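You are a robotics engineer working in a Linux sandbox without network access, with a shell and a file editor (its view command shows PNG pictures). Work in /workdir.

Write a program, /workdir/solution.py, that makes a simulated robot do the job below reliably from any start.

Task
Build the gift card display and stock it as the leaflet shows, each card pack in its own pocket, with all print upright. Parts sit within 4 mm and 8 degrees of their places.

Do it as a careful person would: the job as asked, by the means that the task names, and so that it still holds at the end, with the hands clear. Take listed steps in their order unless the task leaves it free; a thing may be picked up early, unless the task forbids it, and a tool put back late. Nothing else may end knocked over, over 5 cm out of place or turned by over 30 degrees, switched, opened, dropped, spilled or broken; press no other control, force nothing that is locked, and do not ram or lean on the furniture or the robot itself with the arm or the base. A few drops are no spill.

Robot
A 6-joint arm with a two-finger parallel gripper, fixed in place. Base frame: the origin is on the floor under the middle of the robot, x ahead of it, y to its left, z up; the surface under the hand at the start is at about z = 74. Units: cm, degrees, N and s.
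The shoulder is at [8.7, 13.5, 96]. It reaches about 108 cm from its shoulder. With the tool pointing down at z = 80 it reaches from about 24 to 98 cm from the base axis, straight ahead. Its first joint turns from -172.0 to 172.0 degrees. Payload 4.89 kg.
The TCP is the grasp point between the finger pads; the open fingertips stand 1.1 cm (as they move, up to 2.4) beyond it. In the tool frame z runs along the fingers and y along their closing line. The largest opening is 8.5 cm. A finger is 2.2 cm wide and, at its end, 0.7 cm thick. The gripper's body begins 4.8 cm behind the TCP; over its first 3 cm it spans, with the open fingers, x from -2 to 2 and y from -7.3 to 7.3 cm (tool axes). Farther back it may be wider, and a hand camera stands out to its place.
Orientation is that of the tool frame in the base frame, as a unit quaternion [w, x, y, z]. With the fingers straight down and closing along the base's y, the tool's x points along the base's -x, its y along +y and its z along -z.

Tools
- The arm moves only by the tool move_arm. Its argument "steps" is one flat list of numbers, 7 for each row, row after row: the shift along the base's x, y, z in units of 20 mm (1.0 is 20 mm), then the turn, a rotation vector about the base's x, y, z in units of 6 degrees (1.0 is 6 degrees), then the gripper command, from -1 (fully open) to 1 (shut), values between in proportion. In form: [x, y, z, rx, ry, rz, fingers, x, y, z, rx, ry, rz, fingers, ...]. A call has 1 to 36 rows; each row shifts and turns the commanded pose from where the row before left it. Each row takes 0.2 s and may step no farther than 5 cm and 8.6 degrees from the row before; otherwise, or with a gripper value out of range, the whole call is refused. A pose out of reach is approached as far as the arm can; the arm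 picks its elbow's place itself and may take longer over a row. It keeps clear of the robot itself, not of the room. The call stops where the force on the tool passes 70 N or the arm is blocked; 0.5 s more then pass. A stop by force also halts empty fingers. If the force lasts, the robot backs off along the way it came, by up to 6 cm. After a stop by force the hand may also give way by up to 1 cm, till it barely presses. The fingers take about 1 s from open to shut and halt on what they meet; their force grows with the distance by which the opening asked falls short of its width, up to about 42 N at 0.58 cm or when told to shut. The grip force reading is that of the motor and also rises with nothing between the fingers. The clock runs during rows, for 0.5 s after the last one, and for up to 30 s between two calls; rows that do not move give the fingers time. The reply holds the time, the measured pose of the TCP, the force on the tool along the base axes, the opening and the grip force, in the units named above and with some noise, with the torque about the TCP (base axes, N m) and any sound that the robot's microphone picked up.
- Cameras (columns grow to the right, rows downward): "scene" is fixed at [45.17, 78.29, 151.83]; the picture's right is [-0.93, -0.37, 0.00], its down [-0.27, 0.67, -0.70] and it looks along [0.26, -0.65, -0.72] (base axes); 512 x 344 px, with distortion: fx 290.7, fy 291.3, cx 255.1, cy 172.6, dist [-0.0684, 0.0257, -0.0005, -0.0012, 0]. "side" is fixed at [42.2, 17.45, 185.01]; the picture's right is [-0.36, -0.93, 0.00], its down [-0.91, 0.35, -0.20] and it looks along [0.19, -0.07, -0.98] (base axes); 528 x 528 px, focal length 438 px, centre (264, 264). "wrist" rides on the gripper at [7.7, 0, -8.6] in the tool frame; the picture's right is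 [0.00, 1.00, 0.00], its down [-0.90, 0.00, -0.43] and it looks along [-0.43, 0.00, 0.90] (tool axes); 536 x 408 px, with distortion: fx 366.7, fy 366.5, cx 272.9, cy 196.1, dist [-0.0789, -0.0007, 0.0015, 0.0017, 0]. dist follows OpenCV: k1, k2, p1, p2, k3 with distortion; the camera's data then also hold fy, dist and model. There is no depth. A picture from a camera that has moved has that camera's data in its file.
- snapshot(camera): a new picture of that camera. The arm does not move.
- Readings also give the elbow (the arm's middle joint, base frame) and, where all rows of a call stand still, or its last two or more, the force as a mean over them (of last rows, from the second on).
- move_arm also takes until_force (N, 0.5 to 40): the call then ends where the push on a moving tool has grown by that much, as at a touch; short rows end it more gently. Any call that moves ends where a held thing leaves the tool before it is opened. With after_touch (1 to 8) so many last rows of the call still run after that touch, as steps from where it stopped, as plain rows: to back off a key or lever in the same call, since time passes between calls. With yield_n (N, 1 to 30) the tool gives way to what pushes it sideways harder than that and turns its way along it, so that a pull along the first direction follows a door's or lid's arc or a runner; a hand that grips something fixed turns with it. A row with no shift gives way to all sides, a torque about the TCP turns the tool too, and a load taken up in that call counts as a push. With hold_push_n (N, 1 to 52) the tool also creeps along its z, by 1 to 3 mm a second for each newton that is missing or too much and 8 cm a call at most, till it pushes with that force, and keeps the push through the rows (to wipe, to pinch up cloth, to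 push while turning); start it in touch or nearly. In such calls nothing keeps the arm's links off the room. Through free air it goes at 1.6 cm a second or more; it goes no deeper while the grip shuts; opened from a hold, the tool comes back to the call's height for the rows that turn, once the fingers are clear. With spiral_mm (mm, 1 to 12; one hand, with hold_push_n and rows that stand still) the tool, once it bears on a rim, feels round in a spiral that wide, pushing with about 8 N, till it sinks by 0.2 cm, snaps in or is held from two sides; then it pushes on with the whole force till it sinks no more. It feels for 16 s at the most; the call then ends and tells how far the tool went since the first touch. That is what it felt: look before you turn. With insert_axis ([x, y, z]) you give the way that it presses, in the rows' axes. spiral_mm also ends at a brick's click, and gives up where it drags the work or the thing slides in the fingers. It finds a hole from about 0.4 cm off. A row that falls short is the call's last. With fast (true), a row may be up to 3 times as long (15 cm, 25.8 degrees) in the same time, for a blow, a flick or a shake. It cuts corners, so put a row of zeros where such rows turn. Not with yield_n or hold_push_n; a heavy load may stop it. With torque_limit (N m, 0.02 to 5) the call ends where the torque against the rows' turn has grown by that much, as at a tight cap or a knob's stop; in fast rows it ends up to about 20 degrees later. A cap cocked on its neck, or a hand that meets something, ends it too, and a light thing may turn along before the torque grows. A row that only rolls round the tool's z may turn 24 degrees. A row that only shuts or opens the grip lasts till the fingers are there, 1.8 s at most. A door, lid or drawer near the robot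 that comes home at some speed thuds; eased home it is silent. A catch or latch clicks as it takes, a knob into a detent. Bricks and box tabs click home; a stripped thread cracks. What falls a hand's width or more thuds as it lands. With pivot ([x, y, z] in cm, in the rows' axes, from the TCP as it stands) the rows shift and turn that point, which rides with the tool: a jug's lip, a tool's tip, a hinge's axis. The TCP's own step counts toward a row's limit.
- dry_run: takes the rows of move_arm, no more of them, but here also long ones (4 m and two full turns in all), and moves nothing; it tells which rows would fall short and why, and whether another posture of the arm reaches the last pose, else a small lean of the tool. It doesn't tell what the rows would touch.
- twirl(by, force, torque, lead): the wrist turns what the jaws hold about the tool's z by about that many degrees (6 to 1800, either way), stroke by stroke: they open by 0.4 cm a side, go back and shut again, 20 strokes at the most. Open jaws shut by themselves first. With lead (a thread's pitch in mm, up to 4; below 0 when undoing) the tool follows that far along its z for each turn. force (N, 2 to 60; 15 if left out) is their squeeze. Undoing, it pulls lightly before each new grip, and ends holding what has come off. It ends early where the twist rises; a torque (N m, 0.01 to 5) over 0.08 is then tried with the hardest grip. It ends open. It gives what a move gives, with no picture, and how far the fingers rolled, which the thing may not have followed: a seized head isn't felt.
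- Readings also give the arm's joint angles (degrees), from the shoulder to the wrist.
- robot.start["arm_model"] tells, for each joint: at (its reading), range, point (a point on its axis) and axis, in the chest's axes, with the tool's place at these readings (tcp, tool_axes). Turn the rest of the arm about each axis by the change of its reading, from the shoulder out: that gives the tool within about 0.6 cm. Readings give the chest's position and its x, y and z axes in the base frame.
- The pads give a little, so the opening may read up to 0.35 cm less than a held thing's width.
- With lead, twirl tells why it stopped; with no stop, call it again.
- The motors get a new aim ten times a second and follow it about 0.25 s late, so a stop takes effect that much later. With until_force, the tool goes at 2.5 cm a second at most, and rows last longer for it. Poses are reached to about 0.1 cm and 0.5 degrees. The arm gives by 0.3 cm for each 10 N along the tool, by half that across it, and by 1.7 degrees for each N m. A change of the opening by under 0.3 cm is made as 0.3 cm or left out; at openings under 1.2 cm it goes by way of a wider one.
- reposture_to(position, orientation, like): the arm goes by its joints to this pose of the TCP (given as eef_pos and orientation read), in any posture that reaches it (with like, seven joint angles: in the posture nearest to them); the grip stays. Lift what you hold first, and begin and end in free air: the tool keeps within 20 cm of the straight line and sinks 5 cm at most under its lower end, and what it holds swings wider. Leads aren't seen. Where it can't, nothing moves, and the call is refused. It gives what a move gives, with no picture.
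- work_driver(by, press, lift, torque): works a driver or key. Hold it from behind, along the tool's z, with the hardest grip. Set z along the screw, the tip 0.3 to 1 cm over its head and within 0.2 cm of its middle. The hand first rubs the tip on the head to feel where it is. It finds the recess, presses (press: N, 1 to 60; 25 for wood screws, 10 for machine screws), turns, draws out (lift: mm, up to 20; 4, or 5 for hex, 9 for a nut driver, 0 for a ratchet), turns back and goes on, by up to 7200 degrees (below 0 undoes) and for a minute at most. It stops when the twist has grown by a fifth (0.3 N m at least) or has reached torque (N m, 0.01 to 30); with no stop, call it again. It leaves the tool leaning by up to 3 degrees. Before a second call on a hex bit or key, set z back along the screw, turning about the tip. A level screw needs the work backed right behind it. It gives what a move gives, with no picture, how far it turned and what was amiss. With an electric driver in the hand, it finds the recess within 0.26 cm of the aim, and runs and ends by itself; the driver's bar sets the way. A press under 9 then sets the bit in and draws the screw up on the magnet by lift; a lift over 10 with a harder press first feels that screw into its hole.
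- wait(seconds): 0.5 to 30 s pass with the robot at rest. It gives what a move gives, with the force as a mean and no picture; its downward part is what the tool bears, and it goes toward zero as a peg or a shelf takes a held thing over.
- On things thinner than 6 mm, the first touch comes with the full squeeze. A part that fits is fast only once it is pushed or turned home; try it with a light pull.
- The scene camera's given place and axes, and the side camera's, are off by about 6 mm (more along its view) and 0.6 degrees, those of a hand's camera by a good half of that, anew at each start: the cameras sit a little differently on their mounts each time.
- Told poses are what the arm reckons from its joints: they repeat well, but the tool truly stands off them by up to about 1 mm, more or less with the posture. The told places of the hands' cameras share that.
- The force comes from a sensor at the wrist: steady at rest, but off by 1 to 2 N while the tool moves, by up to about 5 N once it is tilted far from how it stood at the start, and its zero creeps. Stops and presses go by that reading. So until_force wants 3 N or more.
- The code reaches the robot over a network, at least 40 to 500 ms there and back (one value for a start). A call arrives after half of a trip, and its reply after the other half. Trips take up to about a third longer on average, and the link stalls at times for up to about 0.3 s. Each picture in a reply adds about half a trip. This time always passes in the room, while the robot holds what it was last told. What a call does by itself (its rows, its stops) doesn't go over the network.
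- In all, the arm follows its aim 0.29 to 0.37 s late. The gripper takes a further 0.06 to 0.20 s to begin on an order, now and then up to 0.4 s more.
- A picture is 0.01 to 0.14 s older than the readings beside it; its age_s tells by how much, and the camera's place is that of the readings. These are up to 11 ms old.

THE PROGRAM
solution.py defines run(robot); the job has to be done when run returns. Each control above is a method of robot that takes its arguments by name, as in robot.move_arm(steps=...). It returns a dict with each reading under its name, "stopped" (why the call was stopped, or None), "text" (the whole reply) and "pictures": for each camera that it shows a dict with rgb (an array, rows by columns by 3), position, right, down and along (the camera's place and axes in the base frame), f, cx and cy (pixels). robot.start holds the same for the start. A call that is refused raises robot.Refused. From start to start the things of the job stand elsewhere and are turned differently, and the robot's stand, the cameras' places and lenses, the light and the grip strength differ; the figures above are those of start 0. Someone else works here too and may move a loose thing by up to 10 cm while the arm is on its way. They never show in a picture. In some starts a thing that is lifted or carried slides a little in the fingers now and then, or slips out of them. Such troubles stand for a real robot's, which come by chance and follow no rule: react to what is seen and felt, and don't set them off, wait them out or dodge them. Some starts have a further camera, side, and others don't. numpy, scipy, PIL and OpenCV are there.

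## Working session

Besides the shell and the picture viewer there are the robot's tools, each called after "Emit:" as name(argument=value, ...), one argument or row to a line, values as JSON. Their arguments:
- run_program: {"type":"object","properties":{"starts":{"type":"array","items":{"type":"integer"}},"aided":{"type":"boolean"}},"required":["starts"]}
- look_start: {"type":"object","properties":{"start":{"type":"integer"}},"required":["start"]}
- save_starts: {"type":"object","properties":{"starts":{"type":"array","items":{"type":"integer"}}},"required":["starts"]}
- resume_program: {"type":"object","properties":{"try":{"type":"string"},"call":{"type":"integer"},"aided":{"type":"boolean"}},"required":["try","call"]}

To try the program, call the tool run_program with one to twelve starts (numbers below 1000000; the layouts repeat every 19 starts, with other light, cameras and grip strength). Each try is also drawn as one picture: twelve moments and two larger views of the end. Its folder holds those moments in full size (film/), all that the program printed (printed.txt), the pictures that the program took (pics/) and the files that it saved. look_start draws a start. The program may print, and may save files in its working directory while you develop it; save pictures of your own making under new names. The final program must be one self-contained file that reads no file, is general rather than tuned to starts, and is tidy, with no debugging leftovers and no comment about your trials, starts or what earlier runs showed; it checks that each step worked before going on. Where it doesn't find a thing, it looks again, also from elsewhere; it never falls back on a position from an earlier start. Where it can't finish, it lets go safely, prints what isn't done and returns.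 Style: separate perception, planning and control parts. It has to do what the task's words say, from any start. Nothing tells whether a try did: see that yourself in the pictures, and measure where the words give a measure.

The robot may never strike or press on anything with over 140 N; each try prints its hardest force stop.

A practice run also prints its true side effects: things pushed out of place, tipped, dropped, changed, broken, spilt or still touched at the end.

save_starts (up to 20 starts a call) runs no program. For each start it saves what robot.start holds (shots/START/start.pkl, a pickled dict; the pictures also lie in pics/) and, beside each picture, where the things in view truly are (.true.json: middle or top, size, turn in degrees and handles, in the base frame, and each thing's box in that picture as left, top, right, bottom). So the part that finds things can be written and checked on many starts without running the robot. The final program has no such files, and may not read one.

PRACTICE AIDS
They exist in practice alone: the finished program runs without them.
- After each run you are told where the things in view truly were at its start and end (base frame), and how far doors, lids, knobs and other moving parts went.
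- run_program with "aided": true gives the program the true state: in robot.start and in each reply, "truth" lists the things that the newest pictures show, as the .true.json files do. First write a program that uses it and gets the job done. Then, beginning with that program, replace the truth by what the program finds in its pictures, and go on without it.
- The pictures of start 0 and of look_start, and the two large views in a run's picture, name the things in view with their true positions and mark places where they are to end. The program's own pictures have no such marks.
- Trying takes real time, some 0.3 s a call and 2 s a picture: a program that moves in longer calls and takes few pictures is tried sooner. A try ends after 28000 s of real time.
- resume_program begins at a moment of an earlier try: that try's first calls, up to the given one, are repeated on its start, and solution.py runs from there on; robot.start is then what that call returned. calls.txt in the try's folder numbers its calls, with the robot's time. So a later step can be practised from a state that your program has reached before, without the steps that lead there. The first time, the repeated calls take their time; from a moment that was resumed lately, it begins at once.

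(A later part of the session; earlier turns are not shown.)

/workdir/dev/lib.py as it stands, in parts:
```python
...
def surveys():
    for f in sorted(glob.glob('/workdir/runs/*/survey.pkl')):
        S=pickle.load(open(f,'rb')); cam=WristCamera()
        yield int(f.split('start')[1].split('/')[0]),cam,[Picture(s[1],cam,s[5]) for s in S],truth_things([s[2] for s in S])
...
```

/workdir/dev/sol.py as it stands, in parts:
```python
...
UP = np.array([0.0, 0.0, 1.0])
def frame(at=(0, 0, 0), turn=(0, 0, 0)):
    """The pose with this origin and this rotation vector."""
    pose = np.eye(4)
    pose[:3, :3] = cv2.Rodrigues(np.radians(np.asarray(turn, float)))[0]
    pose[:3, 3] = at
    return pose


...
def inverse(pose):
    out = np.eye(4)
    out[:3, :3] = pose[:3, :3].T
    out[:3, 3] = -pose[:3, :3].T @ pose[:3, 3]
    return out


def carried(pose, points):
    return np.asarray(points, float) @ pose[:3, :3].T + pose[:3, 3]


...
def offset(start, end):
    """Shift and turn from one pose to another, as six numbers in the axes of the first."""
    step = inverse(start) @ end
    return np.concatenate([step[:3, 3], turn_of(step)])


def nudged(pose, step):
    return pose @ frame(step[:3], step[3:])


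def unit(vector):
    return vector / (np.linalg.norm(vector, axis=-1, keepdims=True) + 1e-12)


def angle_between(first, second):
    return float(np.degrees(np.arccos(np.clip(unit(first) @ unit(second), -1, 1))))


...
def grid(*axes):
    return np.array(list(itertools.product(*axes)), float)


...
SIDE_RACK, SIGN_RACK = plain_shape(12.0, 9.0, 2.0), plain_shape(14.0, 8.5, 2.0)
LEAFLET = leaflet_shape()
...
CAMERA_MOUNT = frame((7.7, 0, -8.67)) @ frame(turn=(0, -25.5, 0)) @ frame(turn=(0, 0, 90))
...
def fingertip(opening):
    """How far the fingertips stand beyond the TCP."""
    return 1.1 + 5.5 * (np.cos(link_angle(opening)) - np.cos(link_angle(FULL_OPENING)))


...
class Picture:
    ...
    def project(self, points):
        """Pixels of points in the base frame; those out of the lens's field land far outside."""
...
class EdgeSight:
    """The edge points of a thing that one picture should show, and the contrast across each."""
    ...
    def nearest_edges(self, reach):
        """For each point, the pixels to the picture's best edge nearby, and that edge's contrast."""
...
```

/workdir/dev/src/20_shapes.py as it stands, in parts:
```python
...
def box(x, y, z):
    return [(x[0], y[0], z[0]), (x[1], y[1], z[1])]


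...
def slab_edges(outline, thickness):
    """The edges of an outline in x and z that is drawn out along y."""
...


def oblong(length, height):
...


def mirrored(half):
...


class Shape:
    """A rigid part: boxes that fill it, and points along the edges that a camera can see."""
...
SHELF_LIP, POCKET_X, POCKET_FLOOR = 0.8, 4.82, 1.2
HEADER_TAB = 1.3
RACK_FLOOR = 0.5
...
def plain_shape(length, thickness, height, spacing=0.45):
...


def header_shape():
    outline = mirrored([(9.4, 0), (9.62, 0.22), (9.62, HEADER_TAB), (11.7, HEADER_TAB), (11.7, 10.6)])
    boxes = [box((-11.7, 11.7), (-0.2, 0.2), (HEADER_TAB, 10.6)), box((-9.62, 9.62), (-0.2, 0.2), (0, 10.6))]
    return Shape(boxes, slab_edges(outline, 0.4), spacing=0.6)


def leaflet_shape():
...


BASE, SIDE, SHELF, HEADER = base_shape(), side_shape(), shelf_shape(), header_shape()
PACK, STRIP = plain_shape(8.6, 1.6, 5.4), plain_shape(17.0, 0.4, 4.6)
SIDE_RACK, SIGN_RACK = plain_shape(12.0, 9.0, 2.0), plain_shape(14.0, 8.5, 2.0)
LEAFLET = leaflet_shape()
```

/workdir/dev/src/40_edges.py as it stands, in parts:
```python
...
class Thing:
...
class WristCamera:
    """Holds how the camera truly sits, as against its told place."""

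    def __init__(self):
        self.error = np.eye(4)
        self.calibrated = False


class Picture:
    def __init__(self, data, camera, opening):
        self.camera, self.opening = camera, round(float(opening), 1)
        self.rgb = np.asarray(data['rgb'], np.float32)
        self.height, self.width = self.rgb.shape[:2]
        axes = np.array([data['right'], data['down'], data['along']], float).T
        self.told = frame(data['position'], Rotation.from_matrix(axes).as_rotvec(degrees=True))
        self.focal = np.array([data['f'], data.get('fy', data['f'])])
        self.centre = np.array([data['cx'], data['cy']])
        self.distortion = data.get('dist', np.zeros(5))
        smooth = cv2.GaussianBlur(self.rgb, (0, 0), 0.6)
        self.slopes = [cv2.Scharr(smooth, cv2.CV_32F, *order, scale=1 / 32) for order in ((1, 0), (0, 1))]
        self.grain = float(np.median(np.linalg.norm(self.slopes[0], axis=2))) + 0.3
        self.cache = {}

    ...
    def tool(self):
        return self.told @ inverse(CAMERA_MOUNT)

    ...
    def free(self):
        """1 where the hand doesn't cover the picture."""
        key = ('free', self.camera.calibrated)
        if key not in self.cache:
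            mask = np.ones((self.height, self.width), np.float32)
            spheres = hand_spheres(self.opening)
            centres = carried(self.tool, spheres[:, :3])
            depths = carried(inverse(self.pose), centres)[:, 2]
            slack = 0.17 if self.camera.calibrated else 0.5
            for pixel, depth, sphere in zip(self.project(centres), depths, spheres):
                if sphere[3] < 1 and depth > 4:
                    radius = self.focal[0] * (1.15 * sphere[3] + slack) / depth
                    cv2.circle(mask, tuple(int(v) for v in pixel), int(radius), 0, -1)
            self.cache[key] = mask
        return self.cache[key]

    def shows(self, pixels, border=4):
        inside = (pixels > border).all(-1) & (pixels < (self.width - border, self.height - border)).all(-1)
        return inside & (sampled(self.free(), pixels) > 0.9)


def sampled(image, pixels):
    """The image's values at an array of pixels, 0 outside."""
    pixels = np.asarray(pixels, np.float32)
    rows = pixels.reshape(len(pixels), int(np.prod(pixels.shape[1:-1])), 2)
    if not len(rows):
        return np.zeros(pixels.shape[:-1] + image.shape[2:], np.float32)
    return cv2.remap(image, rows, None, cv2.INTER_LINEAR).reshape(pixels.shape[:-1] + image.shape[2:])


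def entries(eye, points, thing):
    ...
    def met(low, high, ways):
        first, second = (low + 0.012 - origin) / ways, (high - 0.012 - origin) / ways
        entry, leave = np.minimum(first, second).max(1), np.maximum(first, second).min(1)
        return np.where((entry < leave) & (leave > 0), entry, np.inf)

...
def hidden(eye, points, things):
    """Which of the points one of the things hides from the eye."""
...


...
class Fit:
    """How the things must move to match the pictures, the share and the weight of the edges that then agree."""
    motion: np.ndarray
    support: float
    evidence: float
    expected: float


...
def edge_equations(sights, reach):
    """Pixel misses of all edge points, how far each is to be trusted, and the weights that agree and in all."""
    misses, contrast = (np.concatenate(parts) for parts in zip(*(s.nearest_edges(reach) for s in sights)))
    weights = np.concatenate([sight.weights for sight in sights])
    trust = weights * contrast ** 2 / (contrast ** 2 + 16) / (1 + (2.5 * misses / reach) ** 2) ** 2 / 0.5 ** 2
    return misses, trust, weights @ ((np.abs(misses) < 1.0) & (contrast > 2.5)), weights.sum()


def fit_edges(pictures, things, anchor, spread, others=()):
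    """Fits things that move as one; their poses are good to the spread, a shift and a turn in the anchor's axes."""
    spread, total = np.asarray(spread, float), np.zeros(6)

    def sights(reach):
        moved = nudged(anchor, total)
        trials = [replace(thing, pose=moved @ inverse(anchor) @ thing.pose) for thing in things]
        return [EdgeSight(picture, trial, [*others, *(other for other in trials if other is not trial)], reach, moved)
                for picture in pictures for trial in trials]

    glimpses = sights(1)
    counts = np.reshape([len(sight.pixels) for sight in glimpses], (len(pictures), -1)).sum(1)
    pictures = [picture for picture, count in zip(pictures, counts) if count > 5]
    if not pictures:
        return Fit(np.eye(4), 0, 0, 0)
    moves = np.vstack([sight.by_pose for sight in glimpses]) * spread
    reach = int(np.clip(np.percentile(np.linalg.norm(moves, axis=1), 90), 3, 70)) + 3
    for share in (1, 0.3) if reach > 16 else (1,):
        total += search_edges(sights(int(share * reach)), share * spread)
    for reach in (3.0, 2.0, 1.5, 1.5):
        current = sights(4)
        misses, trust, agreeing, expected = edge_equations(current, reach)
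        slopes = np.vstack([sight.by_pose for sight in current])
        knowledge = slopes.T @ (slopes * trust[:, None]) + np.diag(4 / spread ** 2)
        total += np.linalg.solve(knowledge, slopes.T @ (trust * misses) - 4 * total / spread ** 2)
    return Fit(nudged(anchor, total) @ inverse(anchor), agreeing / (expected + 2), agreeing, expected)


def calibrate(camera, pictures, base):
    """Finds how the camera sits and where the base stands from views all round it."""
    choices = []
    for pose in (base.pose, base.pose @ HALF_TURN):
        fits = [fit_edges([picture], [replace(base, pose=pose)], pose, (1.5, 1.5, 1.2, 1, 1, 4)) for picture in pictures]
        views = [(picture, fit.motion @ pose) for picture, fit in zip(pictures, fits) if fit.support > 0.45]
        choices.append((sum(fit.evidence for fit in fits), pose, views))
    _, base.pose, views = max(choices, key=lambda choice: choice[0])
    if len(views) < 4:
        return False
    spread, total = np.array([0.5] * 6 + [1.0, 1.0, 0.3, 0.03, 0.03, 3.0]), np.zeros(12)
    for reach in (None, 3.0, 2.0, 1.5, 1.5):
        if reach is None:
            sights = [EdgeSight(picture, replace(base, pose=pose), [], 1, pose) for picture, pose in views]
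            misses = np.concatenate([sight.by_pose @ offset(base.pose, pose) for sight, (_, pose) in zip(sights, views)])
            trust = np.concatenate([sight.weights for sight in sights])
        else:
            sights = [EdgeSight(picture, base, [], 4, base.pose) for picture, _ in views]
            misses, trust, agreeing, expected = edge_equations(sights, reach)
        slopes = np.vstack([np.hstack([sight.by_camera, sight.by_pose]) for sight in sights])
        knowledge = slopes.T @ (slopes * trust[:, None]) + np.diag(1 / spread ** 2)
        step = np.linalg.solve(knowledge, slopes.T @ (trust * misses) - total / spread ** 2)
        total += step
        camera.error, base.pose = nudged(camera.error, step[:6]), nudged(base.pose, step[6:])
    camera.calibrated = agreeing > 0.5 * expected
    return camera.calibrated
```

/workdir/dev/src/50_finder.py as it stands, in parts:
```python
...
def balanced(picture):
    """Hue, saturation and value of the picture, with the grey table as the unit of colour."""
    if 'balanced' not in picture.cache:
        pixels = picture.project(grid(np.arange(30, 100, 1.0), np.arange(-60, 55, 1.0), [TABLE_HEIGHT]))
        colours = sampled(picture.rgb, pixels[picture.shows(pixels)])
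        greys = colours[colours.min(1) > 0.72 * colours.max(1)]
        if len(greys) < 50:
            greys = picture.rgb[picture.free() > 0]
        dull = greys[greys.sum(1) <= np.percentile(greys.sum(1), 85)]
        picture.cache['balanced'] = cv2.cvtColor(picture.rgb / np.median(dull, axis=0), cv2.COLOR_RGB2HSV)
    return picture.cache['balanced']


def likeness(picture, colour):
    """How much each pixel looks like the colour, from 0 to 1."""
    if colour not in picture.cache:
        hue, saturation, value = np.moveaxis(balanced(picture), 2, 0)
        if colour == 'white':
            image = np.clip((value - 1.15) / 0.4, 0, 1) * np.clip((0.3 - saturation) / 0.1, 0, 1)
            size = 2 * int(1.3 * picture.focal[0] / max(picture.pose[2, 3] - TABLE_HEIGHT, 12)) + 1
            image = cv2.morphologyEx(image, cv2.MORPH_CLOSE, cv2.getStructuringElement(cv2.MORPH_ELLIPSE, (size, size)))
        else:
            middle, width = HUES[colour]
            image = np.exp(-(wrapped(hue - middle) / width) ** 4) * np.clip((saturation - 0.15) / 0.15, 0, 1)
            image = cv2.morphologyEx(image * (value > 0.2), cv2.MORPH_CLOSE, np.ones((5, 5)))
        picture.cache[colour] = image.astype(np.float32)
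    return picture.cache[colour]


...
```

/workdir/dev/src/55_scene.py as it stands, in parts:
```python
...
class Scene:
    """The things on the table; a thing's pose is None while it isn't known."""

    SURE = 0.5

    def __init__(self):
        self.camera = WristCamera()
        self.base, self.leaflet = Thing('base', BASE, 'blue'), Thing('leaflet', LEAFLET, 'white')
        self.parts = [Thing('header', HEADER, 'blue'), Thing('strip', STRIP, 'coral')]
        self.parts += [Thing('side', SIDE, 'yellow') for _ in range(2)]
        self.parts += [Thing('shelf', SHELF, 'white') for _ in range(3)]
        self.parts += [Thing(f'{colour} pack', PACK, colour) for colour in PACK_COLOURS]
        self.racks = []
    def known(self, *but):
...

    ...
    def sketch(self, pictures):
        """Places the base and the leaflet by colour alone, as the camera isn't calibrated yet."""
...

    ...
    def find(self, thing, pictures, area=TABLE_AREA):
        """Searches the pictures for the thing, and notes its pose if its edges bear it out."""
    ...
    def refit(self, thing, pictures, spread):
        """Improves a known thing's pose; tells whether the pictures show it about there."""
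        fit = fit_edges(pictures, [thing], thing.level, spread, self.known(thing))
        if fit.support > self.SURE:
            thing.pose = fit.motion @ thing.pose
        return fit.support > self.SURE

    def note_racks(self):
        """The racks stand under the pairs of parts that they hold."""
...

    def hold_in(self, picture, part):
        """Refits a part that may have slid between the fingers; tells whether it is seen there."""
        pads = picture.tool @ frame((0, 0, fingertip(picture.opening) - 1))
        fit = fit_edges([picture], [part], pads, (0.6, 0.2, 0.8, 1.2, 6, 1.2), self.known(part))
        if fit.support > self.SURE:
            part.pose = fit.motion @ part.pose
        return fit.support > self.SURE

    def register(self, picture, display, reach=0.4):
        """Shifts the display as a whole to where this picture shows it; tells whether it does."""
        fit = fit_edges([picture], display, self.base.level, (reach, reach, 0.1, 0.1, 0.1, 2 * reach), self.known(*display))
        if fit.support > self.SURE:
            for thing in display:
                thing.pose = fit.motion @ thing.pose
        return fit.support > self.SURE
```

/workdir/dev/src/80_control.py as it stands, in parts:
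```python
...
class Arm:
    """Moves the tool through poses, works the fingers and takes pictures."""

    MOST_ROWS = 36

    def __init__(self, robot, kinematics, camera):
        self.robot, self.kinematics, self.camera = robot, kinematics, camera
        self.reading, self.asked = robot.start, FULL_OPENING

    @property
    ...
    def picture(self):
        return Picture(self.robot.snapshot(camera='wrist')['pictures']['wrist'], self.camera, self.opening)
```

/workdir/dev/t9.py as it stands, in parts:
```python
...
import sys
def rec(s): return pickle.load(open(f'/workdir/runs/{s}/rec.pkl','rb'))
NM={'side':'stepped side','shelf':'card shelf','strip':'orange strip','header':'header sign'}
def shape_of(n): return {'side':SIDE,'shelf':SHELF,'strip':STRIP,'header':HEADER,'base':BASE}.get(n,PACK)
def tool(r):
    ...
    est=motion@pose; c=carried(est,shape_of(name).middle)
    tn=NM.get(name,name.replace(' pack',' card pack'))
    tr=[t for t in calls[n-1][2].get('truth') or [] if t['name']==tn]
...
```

View /workdir/view/a.png

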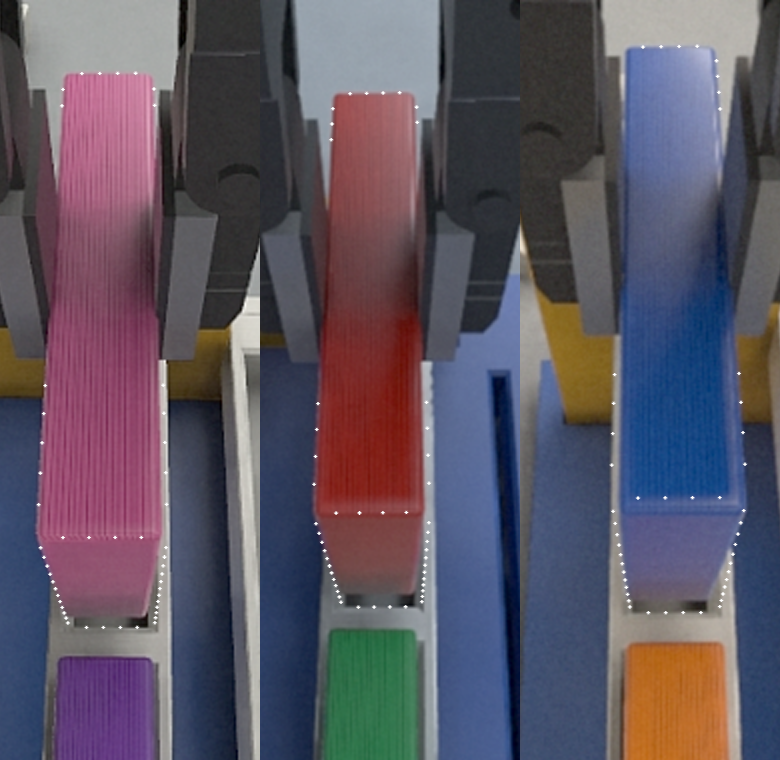

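```bash
cd /workdir/dev && python - <<'E'
def sub(p,pairs):
    s=open(p).read()
    for a,b in pairs:
        assert s.count(a)==1,(p,a,s.count(a))
        s=s.replace(a,b)
    open(p,'w').write(s)
open('ed.py','w').write('''def sub(p,*pairs):
    p='/workdir/dev/'+p; s=open(p).read()
    for a,b in pairs:
        assert s.count(a)==1,(p,a,s.count(a))
        s=s.replace(a,b)
    open(p,'w').write(s)
''')
sub('src/40_edges.py',[
('''    """Holds how the camera truly sits, as against its told place."""

    def __init__(self):
        self.error = np.eye(4)
        self.calibrated = False
''','''    """The camera's told place on the tool, and how it truly sits as against that."""

    def __init__(self):
        self.mount, self.sightings = CAMERA_MOUNT, 0
        self.error, self.calibrated = np.eye(4), False

    def note_mount(self, mount):
        self.sightings += 1
        self.mount = nudged(self.mount, offset(self.mount, mount) / self.sightings)
'''),
("self.rgb = np.asarray(data['rgb'], np.float32)","self.rgb = np.asarray(data['rgb'], np.uint8)"),
('''        smooth = cv2.GaussianBlur(self.rgb, (0, 0), 0.6)
        self.slopes = [cv2.Scharr(smooth, cv2.CV_32F, *order, scale=1 / 32) for order in ((1, 0), (0, 1))]
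        self.grain = float(np.median(np.linalg.norm(self.slopes[0], axis=2))) + 0.3
''','''        smooth = cv2.GaussianBlur(self.rgb.astype(np.float32), (0, 0), 0.6)
        self.slopes = [cv2.Scharr(smooth, cv2.CV_32F, *order).astype(np.int16) for order in ((1, 0), (0, 1))]
        self.grain = float(np.median(np.linalg.norm(self.slopes[0], axis=2))) + 10
'''),
("self.told @ inverse(CAMERA_MOUNT)","self.told @ inverse(self.camera.mount)"),
("mask = np.ones((self.height, self.width), np.float32)","mask = np.ones((self.height, self.width), np.uint8)"),
("(sampled(self.free(), pixels) > 0.9)","(sampled(self.free(), pixels) > 0)"),
("    return cv2.remap(image, rows, None, cv2.INTER_LINEAR).reshape(pixels.shape[:-1] + image.shape[2:])",
 "    values = cv2.remap(image, rows, None, cv2.INTER_LINEAR)\n    return values.reshape(pixels.shape[:-1] + image.shape[2:]).astype(np.float32)"),
('''    return misses, trust, weights @ ((np.abs(misses) < 1.0) & (contrast > 2.5)), weights.sum()''',
 '''    agreement = np.exp(-(misses / 1.2) ** 4) * contrast ** 4 / (contrast ** 4 + 2.5 ** 4)
    return misses, trust, weights @ agreement, weights.sum()'''),
])
sub('src/50_finder.py',[
("picture.cache['balanced'] = cv2.cvtColor(picture.rgb / np.median(dull, axis=0), cv2.COLOR_RGB2HSV)\n    return picture.cache['balanced']",
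 "picture.cache['grey'] = np.maximum(np.median(dull, axis=0), 1).astype(np.float32)\n    return cv2.cvtColor(picture.rgb / picture.cache['grey'], cv2.COLOR_RGB2HSV)"),
("if 'balanced' not in picture.cache:","if 'grey' not in picture.cache:"),
("        picture.cache[colour] = image.astype(np.float32)\n    return picture.cache[colour]","        picture.cache[colour] = (255 * image).astype(np.uint8)\n    return picture.cache[colour] * np.float32(1 / 255)"),
])
sub('src/80_control.py',[
("        return Picture(self.robot.snapshot(camera='wrist')['pictures']['wrist'], self.camera, self.opening)",
 "        picture = Picture(self.robot.snapshot(camera='wrist')['pictures']['wrist'], self.camera, self.opening)\n        self.camera.note_mount(inverse(self.tool) @ picture.told)\n        return picture")])
s=open('src/55_scene.py').read()
a=s.index('    def hold_in('); b=s.index('    def register(')
s=s[:a]+'''    def hold_in(self, picture, part, fresh=False, pivots=(0,)):
        """Refits a held part, which may have slid down or pivoted between the pads; tells whether it is seen.

        Only a fresh grip is fitted across the pads as well: after that they keep it in their plane.
        """
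        pads = picture.tool @ frame((0, 0, fingertip(picture.opening) - 0.8))
        ahead = unit(np.cross(pads[:3, 1], UP))
        pads[:3, 0], pads[:3, 2] = ahead, np.cross(ahead, pads[:3, 1])
        across, best = (0.15, 0.6, 0.6) if fresh else (0.02, 0.08, 0.08), (self.FIRM, None)
        for slide, pivot in itertools.product(np.arange(0, 2.2, 0.3), pivots):
            trial = replace(part, pose=pads @ frame((0, 0, -slide), (0, pivot, 0)) @ inverse(pads) @ part.pose)
            moved = bool(slide or pivot or len(pivots) > 1)
            spread = (0.08 if fresh or moved else 0.02, across[0], 0.3 if moved else 0.06,
                      across[1], 2.0 if len(pivots) > 1 else 0.2, across[2])
            fit = fit_edges([picture], [trial], pads, spread, self.known(part))
            merit = fit.support - 0.04 * bool(slide or pivot)
            if merit > best[0]:
                best = merit, fit.motion @ trial.pose
        if best[1] is not None:
            part.pose = best[1]
        return best[1] is not None

'''+s[b:]
s=s.replace("    SURE = 0.5\n","    SURE, FIRM = 0.5, 0.6\n")
open('src/55_scene.py','w').write(s)
E
cat > t12.py <<'E'
from t9 import *
import time
# slide test on the first in-hand picture of each carry, prior squared into the pad plane
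for d in sorted(glob.glob('/workdir/runs/'+sys.argv[1]+'/rec.pkl')):
    st,calls,fits=pickle.load(open(d,'rb')); last=None; out=[]
    for n,things,others,motion,cerr,anchor,spread,op in fits:
        name,pose=things[0]
        if len(things)>1 or name=='base': continue
        if op[0]>8: last=None; continue
        if last is not None or spread[4]<5: continue
        last=name
        cam=WristCamera(); cam.error=cerr; cam.calibrated=True
        pic=Picture(calls[n-1][2]['pictures']['wrist'],cam,op[0])
        h=inverse(pic.tool)@pose; sgn=np.sign(h[1,1]); y=np.array([0,sgn,0.]); x=unit(h[:3,0]*(1,0,1)); h[:3,:3]=np.array([x,y,np.cross(x,y)]).T; h[1,3]=0
        th=Thing(name,shape_of(name),'',pic.tool@h); sc=Scene(); sc.parts=[]
        sup=[]; fe=sol.fit_edges
        def w(*a): f=fe(*a); sup.append(f.support); return f
        sol.fit_edges=w; p0=th.pose; ok=sc.hold_in(pic,th,True); sol.fit_edges=fe
        tn=NM.get(name,name.replace(' pack',' card pack')); c=th.middle
        tr=[t for t in calls[n-1][2].get('truth') or [] if t['name']==tn]
        t=min(tr,key=lambda t:np.linalg.norm(t['centre']-c)); e=(t['centre']-c)@pose[:3,:3]
        if not ok or np.linalg.norm(e)>0.25 or abs(offset(p0,th.pose)[2])>0.15 or sup[0]<0.75 or max(sup[2:])>sup[0]-0.03: print(d.split('/')[-2][4:],name[:6],n,ok,'err',np.round(e,1),'mv',np.round(offset(p0,th.pose),1),np.round(np.array(sup)*100).astype(int))
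E
OMP_NUM_THREADS=1 python t12.py '009_*[1-46-8]'
```

```text
start41 header 275 True err [ 0.   0.  -0.1] mv [-0.  -0.1 -0.  -0.1 -0.1 -0.1] [89 89 91 89 81 82 73 62]
start42 side 35 True err [ 0.   0.  -0.3] mv [-0.  -0.  -0.  -0.1 -0.1  0.1] [96 96 86 64 54 54 47 43]
start42 shelf 121 True err [-0.   0.  -0.2] mv [-0.  -0.  -0.4  0.  -0.   0.1] [58 90 89 71 62 59 61 61]
start42 green  260 True err [ 0.1  0.  -0. ] mv [ 0.  -0.  -0.5 -0.1  0.   0.2] [55 82 82 79 77 54 53 50]
start43 shelf 96 True err [-0.   0.  -0.1] mv [ 0.  -0.  -0.3  0.   0.   0. ] [64 91 91 73 74 61 60 57]
start43 orange 142 True err [-0.  0.  0.] mv [ 0.   0.  -0.6  0.1 -0.   0.1] [58 85 82 83 77 42 44 49]
start43 blue p 163 True err [-0.  -0.   0.2] mv [-0.   0.  -0.6  0.1 -0.  -0.1] [62 75 76 82 81 81 56 41]
start43 purple 183 True err [ 0.1 -0.   0.1] mv [-0.  -0.   0.   0.5 -0.   0.1] [72 84 73 57 43 54 50 47]
start43 green  222 True err [-0.  -0.   0.1] mv [-0.  -0.   0.   0.3  0.1  0.1] [79 80 77 35 39 45 50 52]
start43 strip 286 True err [ 0.  0. -0.] mv [ 0. -0.  0.  0.  0.  0.] [92 91 90 89 82 62 54 40]
start44 side 35 True err [-0.1  0.  -0.3] mv [-0.   0.  -0.3 -0.2 -0.   0.1] [76 86 84 81 71 60 54 54]
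start44 side 55 True err [-0.1  0.  -0.3] mv [-0.   0.  -0.  -0.2 -0.   0. ] [90 90 80 72 54 55 49 51]
start44 shelf 77 True err [-0.1 -0.2 -0.2] mv [-0.   0.1  0.  -0.  -0.   0.2] [88 87 70 78 73 74 64 57]
start44 shelf 120 True err [-0.2 -0.1 -0.2] mv [-0.   0.1  0.  -0.  -0.   0.1] [85 85 67 77 69 66 60 56]
start44 purple 188 True err [ 0.1  0.1 -0.1] mv [ 0.  -0.   0.  -0.1  0.1 -0.2] [78 74 76 69 44 44 47 46]
start48 side 54 True err [ 0.  -0.1 -0.1] mv [ 0.   0.1 -1.4 -0.3 -0.   0. ] [52 67 75 75 92 86 92 69]
```

```bash
cd /workdir/runs && grep -h -B2 "^check" 009_start4[1346]/log.txt 009_start51/log.txt | grep -v "^--" | paste - - - | sed -E 's/ +/ /g; s/fit base[^]]*\]/B/; s/fit [a-z ]*x1 \[[^]]*\]/P/; s/check: ==//; s/\([0-9.]*s\)//' | sort -k11,12 | awk 'NR%2==1' | head -32
```

```text
 B sup 0.85 of 656	 P sup 0.96 of 43	 blue pack [ 0.24 0.17 -0.19 0.42 -0.02 0.04] 
 B sup 0.88 of 656	 P sup 0.96 of 43	 blue pack [ 0.18 0.2 -0.13 0.94 0.12 -0.01] 
 B sup 0.89 of 656	 P sup 0.96 of 43	 blue pack [ 0.24 0.29 -0.18 0.91 0.1 0.01] 
 B sup 0.80 of 600	 P sup 0.89 of 43	 green pack [ 0.21 0.11 -0.13 0.39 -0.06 -0.03] 
 B sup 0.84 of 595	 P sup 0.85 of 43	 green pack [-0.17 0.26 -0.19 0.78 0.08 -0.14] 
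 B sup 0.87 of 140	 P sup 0.85 of 142	 left side [ 0.08 0.02 0.02 0.04 -0.19 -0.06] 
 B sup 0.88 of 131	 P sup 0.84 of 142	 left side [ 0.05 0.02 0.02 0.06 -0.07 -0.01] 
 B sup 0.89 of 141	 P sup 0.83 of 133	 left side [ 0.02 0.04 -0.01 0.12 -0.11 -0.02] 
 B sup 0.87 of 642	 P sup 0.91 of 43	 orange pack [-0.05 0.33 -0.19 0.95 0.03 -0.13] 
 B sup 0.90 of 644	 P sup 0.88 of 44	 orange pack [ 0.18 0.26 -0.1 0.96 0.06 -0.1 ] 
 B sup 0.83 of 618	 P sup 0.96 of 43	 pink pack [-0.11 0.3 -0.17 1.02 -0.11 0.08] 
 B sup 0.84 of 663	 P sup 0.96 of 43	 pink pack [ 0.11 0.4 -0.18 0.97 0.01 0.1 ] 
 B sup 0.84 of 652	 P sup 0.88 of 43	 purple pack [ 0.18 0.18 -0.07 1.12 -0.16 -0.19] 
 B sup 0.84 of 661	 P sup 0.96 of 43	 purple pack [-0.02 0.28 -0.23 0.99 -0.18 -0. ] 
 B sup 0.89 of 645	 P sup 0.96 of 43	 purple pack [-0.22 0.37 -0.18 1.4 0.01 -0.08] 
 B sup 0.77 of 663	 P sup 0.93 of 43	 red pack [ 0.06 0.35 -0.22 0.84 -0. -0.02] 
 B sup 0.81 of 227	 P sup 0.85 of 131	 right side [ 0.08 -0.04 0.04 -0.22 -0.33 -0.12] 
 B sup 0.84 of 235	 P sup 0.88 of 130	 right side [ 0.04 -0.04 -0. -0.28 -0.39 -0.03] 
 B sup 0.89 of 239	 P sup 0.89 of 130	 right side [ 0.11 -0.03 -0. -0.19 -0.28 -0.05] 
 B sup 0.72 of 425	 P sup 0.98 of 101	 shelf 1 [-0.05 0.01 0.18 0.7 0.21 0.1 ] 
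 B sup 0.86 of 418	 P sup 0.98 of 100	 shelf 1 [-0.09 -0.01 0.08 0.7 0.33 -0. ] 
 B sup 0.86 of 484	 P sup 0.97 of 99	 shelf 2 [-0.06 0.05 0.03 0.12 0. 0.12] 
 B sup 0.88 of 530	 P sup 0.97 of 100	 shelf 2 [0.1 0.01 0.06 0.26 0.1 0.12] 
 B sup 0.90 of 530	 P sup 0.97 of 99	 shelf 2 [0.09 0.03 0.09 0.05 0.29 0.37] 
 B sup 0.89 of 603	 P sup 0.98 of 113	 shelf 3 [ 0.09 -0. 0.09 0.7 0.05 -0.15] 
 B sup 0.89 of 605	 P sup 0.82 of 114	 shelf 3 [ 0.05 -0.04 0.09 -0.25 0.28 0.12] 
 B sup 0.80 of 712	 P sup 0.47 of 51	 strip [0. 0. 0. 0. 0. 0.] 
```

```bash
cd /workdir/dev && cat > v4.py <<'E'
from t9 import *
def face(pic,th,side=-1,res=25):
    L,H=th.shape.size[0],th.shape.size[2]
    xs=np.arange(-L/2-0.4,L/2+0.4,1/res); zs=np.arange(H+0.4,-0.4,-1/res)
    P=np.stack(np.broadcast_arrays(-side*xs[None,:],side*th.shape.size[1]/2,zs[:,None]),-1)
    return sampled(pic.rgb,pic.project(carried(th.pose,P)))[...,::-1].astype(np.uint8)
st,calls,fits=rec('009_start43')
ims=[]
for n,things,others,motion,cerr,anchor,spread,op in fits:
    name,pose=things[0]
    if len(things)==1 and spread[2]==0.6 and name not in('side','shelf'):
        cam=WristCamera(); cam.error=cerr; cam.calibrated=True
        pic=Picture(calls[n-1][2]['pictures']['wrist'],cam,8.5)
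        ims.append(face(pic,Thing(name,shape_of(name),'',motion@pose)))
        last=pic
W=1100; out=np.zeros((620,W,3),np.uint8); x=y=0; h=0
for im in ims:
    if x+im.shape[1]>W: x=0; y+=h; h=0
    out[y:y+im.shape[0],x:x+im.shape[1]]=im; x+=im.shape[1]; h=max(h,im.shape[0])
cv2.imwrite('/workdir/view/a.png',out[:y+h])
E
OMP_NUM_THREADS=1 python v4.py
```

```text
(no output)
```

View /workdir/view/a.png

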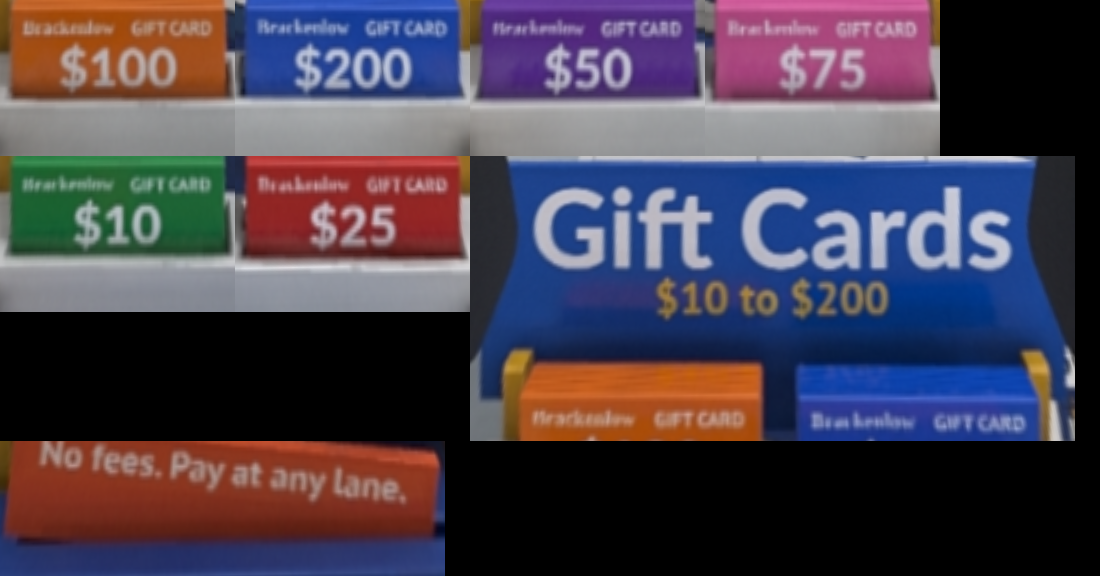

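```bash
cd /workdir/dev && cat > t13.py <<'E'
from t9 import *
import collections
want=sys.argv[1]; sh=shape_of(want)
R=collections.defaultdict(list)
def add(pic,th,others):
    s=EdgeSight(pic,th,others,4,th.pose)
    if len(s.pixels)<5: return
    m,c=s.nearest_edges(3.0)
    for e in np.unique(s.numbers):
        k=(s.numbers==e)&(c>4)&(s.weights>0.1)
        if k.sum()>=2: R[e].append((s.by_pose[k,:3].mean(0),np.median(m[k])))
for d in sorted(glob.glob('/workdir/runs/009_*[1346]/rec.pkl')):
    st,calls,fits=pickle.load(open(d,'rb'))
    for n,things,others,motion,cerr,anchor,spread,op in fits:
        name,pose=things[0]
        if len(things)==1 and op[0]>8 and shape_of(name) is sh and len(op)==1:
            cam=WristCamera(); cam.error=cerr; cam.calibrated=True
            add(Picture(calls[n-1][2]['pictures']['wrist'],cam,8.5),Thing(name,sh,'',motion@pose),[Thing(a,{'rack':SIGN_RACK,'leaflet':LEAFLET}.get(a) or shape_of(a),'',b) for a,b in others])
            if want in('header','strip') and spread[2]!=0.6:
                for nm,k,o in calls[:26]:
                    if nm=='snapshot':
                        pic=Picture(o['pictures']['wrist'],cam,8.5); th=Thing(name,sh,'',motion@pose)
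                        f=fit_edges([pic],[th],th.level,(.2,.2,.1,.3,.1,.3)); th.pose=f.motion@th.pose
                        if f.support>0.6: add(pic,th,[])
for e in sorted(R):
    A=np.array([a for a,b in R[e]]); b=np.array([b for a,b in R[e]])
    if len(b)<4: continue
    x=np.linalg.solve(A.T@A+np.eye(3)*3,A.T@b)
    if np.abs(x).max()>0.035: print(e,'dir',sh.directions[sh.edge_numbers==e][0].round(1),'at',sh.points[sh.edge_numbers==e].mean(0).round(2),'n',len(b),'shift',x.round(2))
E
export OMP_NUM_THREADS=1; for w in header shelf; do echo $w; python t13.py $w; done; echo side; python t13.py side | grep -E "dir \[ ?-?1|dir \[ ?-?0\.  ?-?1"
```

```text
header
1 dir [0. 0. 1.] at [ 9.62 -0.2   0.76] n 13 shift [-0.11 -0.03  0.  ]
4 dir [-1.  0.  0.] at [-0.  -0.2 10.6] n 13 shift [ 0.   -0.01 -0.17]
6 dir [1. 0. 0.] at [-10.66  -0.2    1.3 ] n 11 shift [ 0.    0.03 -0.09]
7 dir [ 0.  0. -1.] at [-9.62 -0.2   0.76] n 9 shift [ 0.06  0.05 -0.  ]
9 dir [1. 0. 0.] at [ 0.  -0.2  0. ] n 20 shift [0.   0.15 0.02]
21 dir [0. 1. 0.] at [9.62 0.   0.22] n 9 shift [-0.13 -0.   -0.22]
24 dir [0. 1. 0.] at [11.7  0.  10.6] n 14 shift [ 0.01 -0.   -0.13]
25 dir [0. 1. 0.] at [-11.7   0.   10.6] n 10 shift [-0.   -0.   -0.04]
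shelf
9 dir [1. 0. 0.] at [ 0.  -1.3  0.8] n 15 shift [ 0.   -0.04  0.07]
30 dir [1. 0. 0.] at [-4.82 -0.88  3.05] n 17 shift [ 0.    0.01 -0.39]
34 dir [1. 0. 0.] at [ 4.82 -0.88  3.05] n 17 shift [-0.    0.02 -0.1 ]
side
5 dir [1. 0. 0.] at [-5.55 -0.4   3.3 ] n 19 shift [ 0.    0.   -0.06]
8 dir [1. 0. 0.] at [-3.15 -0.4   7.9 ] n 15 shift [0.   0.01 0.08]
11 dir [1. 0. 0.] at [-0.75 -0.4   6.5 ] n 15 shift [0.   0.01 0.07]
20 dir [1. 0. 0.] at [ 5.96 -0.4  14.9 ] n 20 shift [ 0.   -0.02 -0.31]
23 dir [1. 0. 0.] at [ 6.75 -0.4  12.7 ] n 5 shift [-0.    0.02 -0.34]
47 dir [1. 0. 0.] at [4.05 0.4  9.7 ] n 10 shift [ 0.    0.   -0.04]
53 dir [1. 0. 0.] at [ 6.75  0.4  12.7 ] n 5 shift [-0.    0.1  -0.01]
62 dir [0. 1. 0.] at [-7.55  0.    4.7 ] n 6 shift [-0.23  0.   -0.16]
63 dir [0. 1. 0.] at [-7.12  0.    4.7 ] n 12 shift [ 0.01 -0.    0.05]
68 dir [0. 1. 0.] at [-3.98  0.    7.9 ] n 17 shift [ 0.03  0.   -0.45]
72 dir [0. 1. 0.] at [0.62 0.   6.5 ] n 19 shift [-0.08 -0.    0.08]
74 dir [0. 1. 0.] at [ 0.82  0.   11.1 ] n 20 shift [ 0.15  0.   -0.4 ]
75 dir [0. 1. 0.] at [ 2.48  0.   11.1 ] n 19 shift [ 0.06 -0.   -0.02]
78 dir [0. 1. 0.] at [5.42 0.   9.7 ] n 20 shift [-0.08 -0.    0.07]
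80 dir [0. 1. 0.] at [ 5.62  0.   14.9 ] n 20 shift [ 0.05 -0.   -0.06]
81 dir [0. 1. 0.] at [ 6.29  0.   14.9 ] n 10 shift [ 0.05  0.   -0.  ]
87 dir [0. 1. 0.] at [ 7.55  0.   14.9 ] n 20 shift [ 0.09  0.   -0.06]
```

```bash
cd /workdir/dev && python - <<'E'
from ed import sub
sub('src/20_shapes.py',
('HEADER_TAB = 1.3','HEADER_TAB = 1.2'),
('mirrored([(9.4, 0), (9.62, 0.22), (9.62, HEADER_TAB)','mirrored([(9.4, 0), (9.6, 0.2), (9.6, HEADER_TAB)'),
('box((-9.62, 9.62), (-0.2, 0.2), (0, 10.6))','box((-9.6, 9.6), (-0.2, 0.2), (0, 10.6))'),
('PACK, STRIP = plain_shape(8.6, 1.6, 5.4), plain_shape(17.0, 0.4, 4.6)','PACK, STRIP = pack_shape(), plain_shape(17.0, 0.4, 4.6)'),
('def header_shape():','''def pack_shape():
    """Its edges are rounded, so they show a little inside its box."""
    outline = [(x, z + 0.02) for x, z in oblong(8.55, 5.36)]
    return Shape([box((-4.3, 4.3), (-0.8, 0.8), (0, 5.4))], slab_edges(outline, 1.57))


def header_shape():'''))
sub('src/40_edges.py',
("(low + 0.012 - origin) / ways, (high - 0.012 - origin) / ways","(low + 0.03 - origin) / ways, (high - 0.03 - origin) / ways"),
('''    """How the things must move to match the pictures, the share and the weight of the edges that then agree."""
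    motion: np.ndarray
    support: float
    evidence: float
    expected: float
''','''    """How things must move to match the pictures, and the share of their edges that then agrees.

    The weakest share is that of the edges which pin the things down along one level axis.
    """
    motion: np.ndarray
    support: float = 0.0
    weakest: float = 0.0
    expected: float = 0.0
'''),
('''how far each is to be trusted, and the weights that agree and in all."""''','''how far each is to be trusted and how well it agrees, and their weights."""'''),
("return misses, trust, weights @ agreement, weights.sum()","return misses, trust, agreement, weights"),
("        return Fit(np.eye(4), 0, 0, 0)","        return Fit(np.eye(4))"),
("        misses, trust, agreeing, expected = edge_equations(current, reach)","        misses, trust, agreement, weights = edge_equations(current, reach)"),
("    return Fit(nudged(anchor, total) @ inverse(anchor), agreeing / (expected + 2), agreeing, expected)",
'''    pinning = weights[:, None] * unit(slopes[:, :3])[:, :2] ** 2
    support, weakest = weights @ agreement / (weights.sum() + 2), (agreement @ pinning + 0.7) / (pinning.sum(0) + 1)
    return Fit(nudged(anchor, total) @ inverse(anchor), support, weakest.min(), weights.sum())'''),
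("sum(fit.evidence for fit in fits)","sum(fit.support * fit.expected for fit in fits)"),
("            misses, trust, agreeing, expected = edge_equations(sights, reach)","            misses, trust, agreement, weights = edge_equations(sights, reach)"),
("camera.calibrated = agreeing > 0.5 * expected","camera.calibrated = np.average(agreement, weights=weights) > 0.5"),
)
sub('src/55_scene.py',
('''        if fit.support > self.SURE:
            thing.pose = fit.motion @ thing.pose
        return fit.support > self.SURE

    def note_racks''','''        seen = fit.support > self.SURE and fit.weakest > 0.4
        if seen:
            thing.pose = fit.motion @ thing.pose
        return seen

    def face_print(self, part, pictures):
        """Turns the frame of a printed part so that the print is in the upper half of its front."""
        length, thickness, height = part.shape.size
        spots = grid(np.linspace(-0.4, 0.4, 40) * length, [-thickness / 2], np.linspace(0.57, 0.9, 8) * height)
        poses, inks = [part.pose @ flip for flip in flips(part.shape)], []
        for pose in poses:
            points, ink, count = carried(pose, spots), 1.2, 40
            for picture in pictures:
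                eye, pixels = picture.pose[:3, 3], picture.project(points)
                if angle_between(eye - pose[:3, 3], -pose[:3, 1]) < 72:
                    pixels = pixels[picture.shows(pixels) & ~hidden(eye, points, self.known(part))]
                    shades = sampled(picture.rgb, pixels).min(1)
                    if len(shades) > 40:
                        ink, count = ink + (shades > 1.25 * np.percentile(shades, 25) + 12).sum(), count + len(shades)
            inks.append(ink / count)
        part.pose = poses[int(np.argmax(inks))]
        return inks

    def note_racks'''))
sub('src/20_shapes.py',('LEAFLET = leaflet_shape()\n','''LEAFLET = leaflet_shape()


def flips(shape):
    """The half turns that lay a shape's box onto itself, beginning with none."""
    turns = [(0, 0, 0), (0, 0, 180), (0, 180, 0), (180, 0, 0)]
    return [frame(shape.middle, turn) @ frame(-shape.middle) for turn in turns]
'''))
E
cat > t14.py <<'E'
from lib import *
for s,cam,pics,T in surveys():
    if s>27: break
    sc=Scene(); sc.camera=cam; sc.sketch(pics[:9]); calibrate(cam,pics,sc.base)
    for t in [sc.leaflet,*sc.parts]: sc.find(t,pics)
    o=[]
    for t in sc.parts:
        if t.pose is None: o.append(t.name+' NONE'); continue
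        if t.shape in(HEADER,STRIP,PACK):
            i=sc.face_print(t,pics); o.append(f"{t.name[:2]}{'' if t.pose[2,2]>0 and (t.shape is PACK or t.pose[0,1]>0) else '!!'} "+','.join(str(int(100*v)) for v in i))
    print(s,' '.join(o),flush=True)
E
OMP_NUM_THREADS=1 /usr/bin/time -f %MkB python t14.py
```

```text
bash: /usr/bin/time: No such file or directory
```

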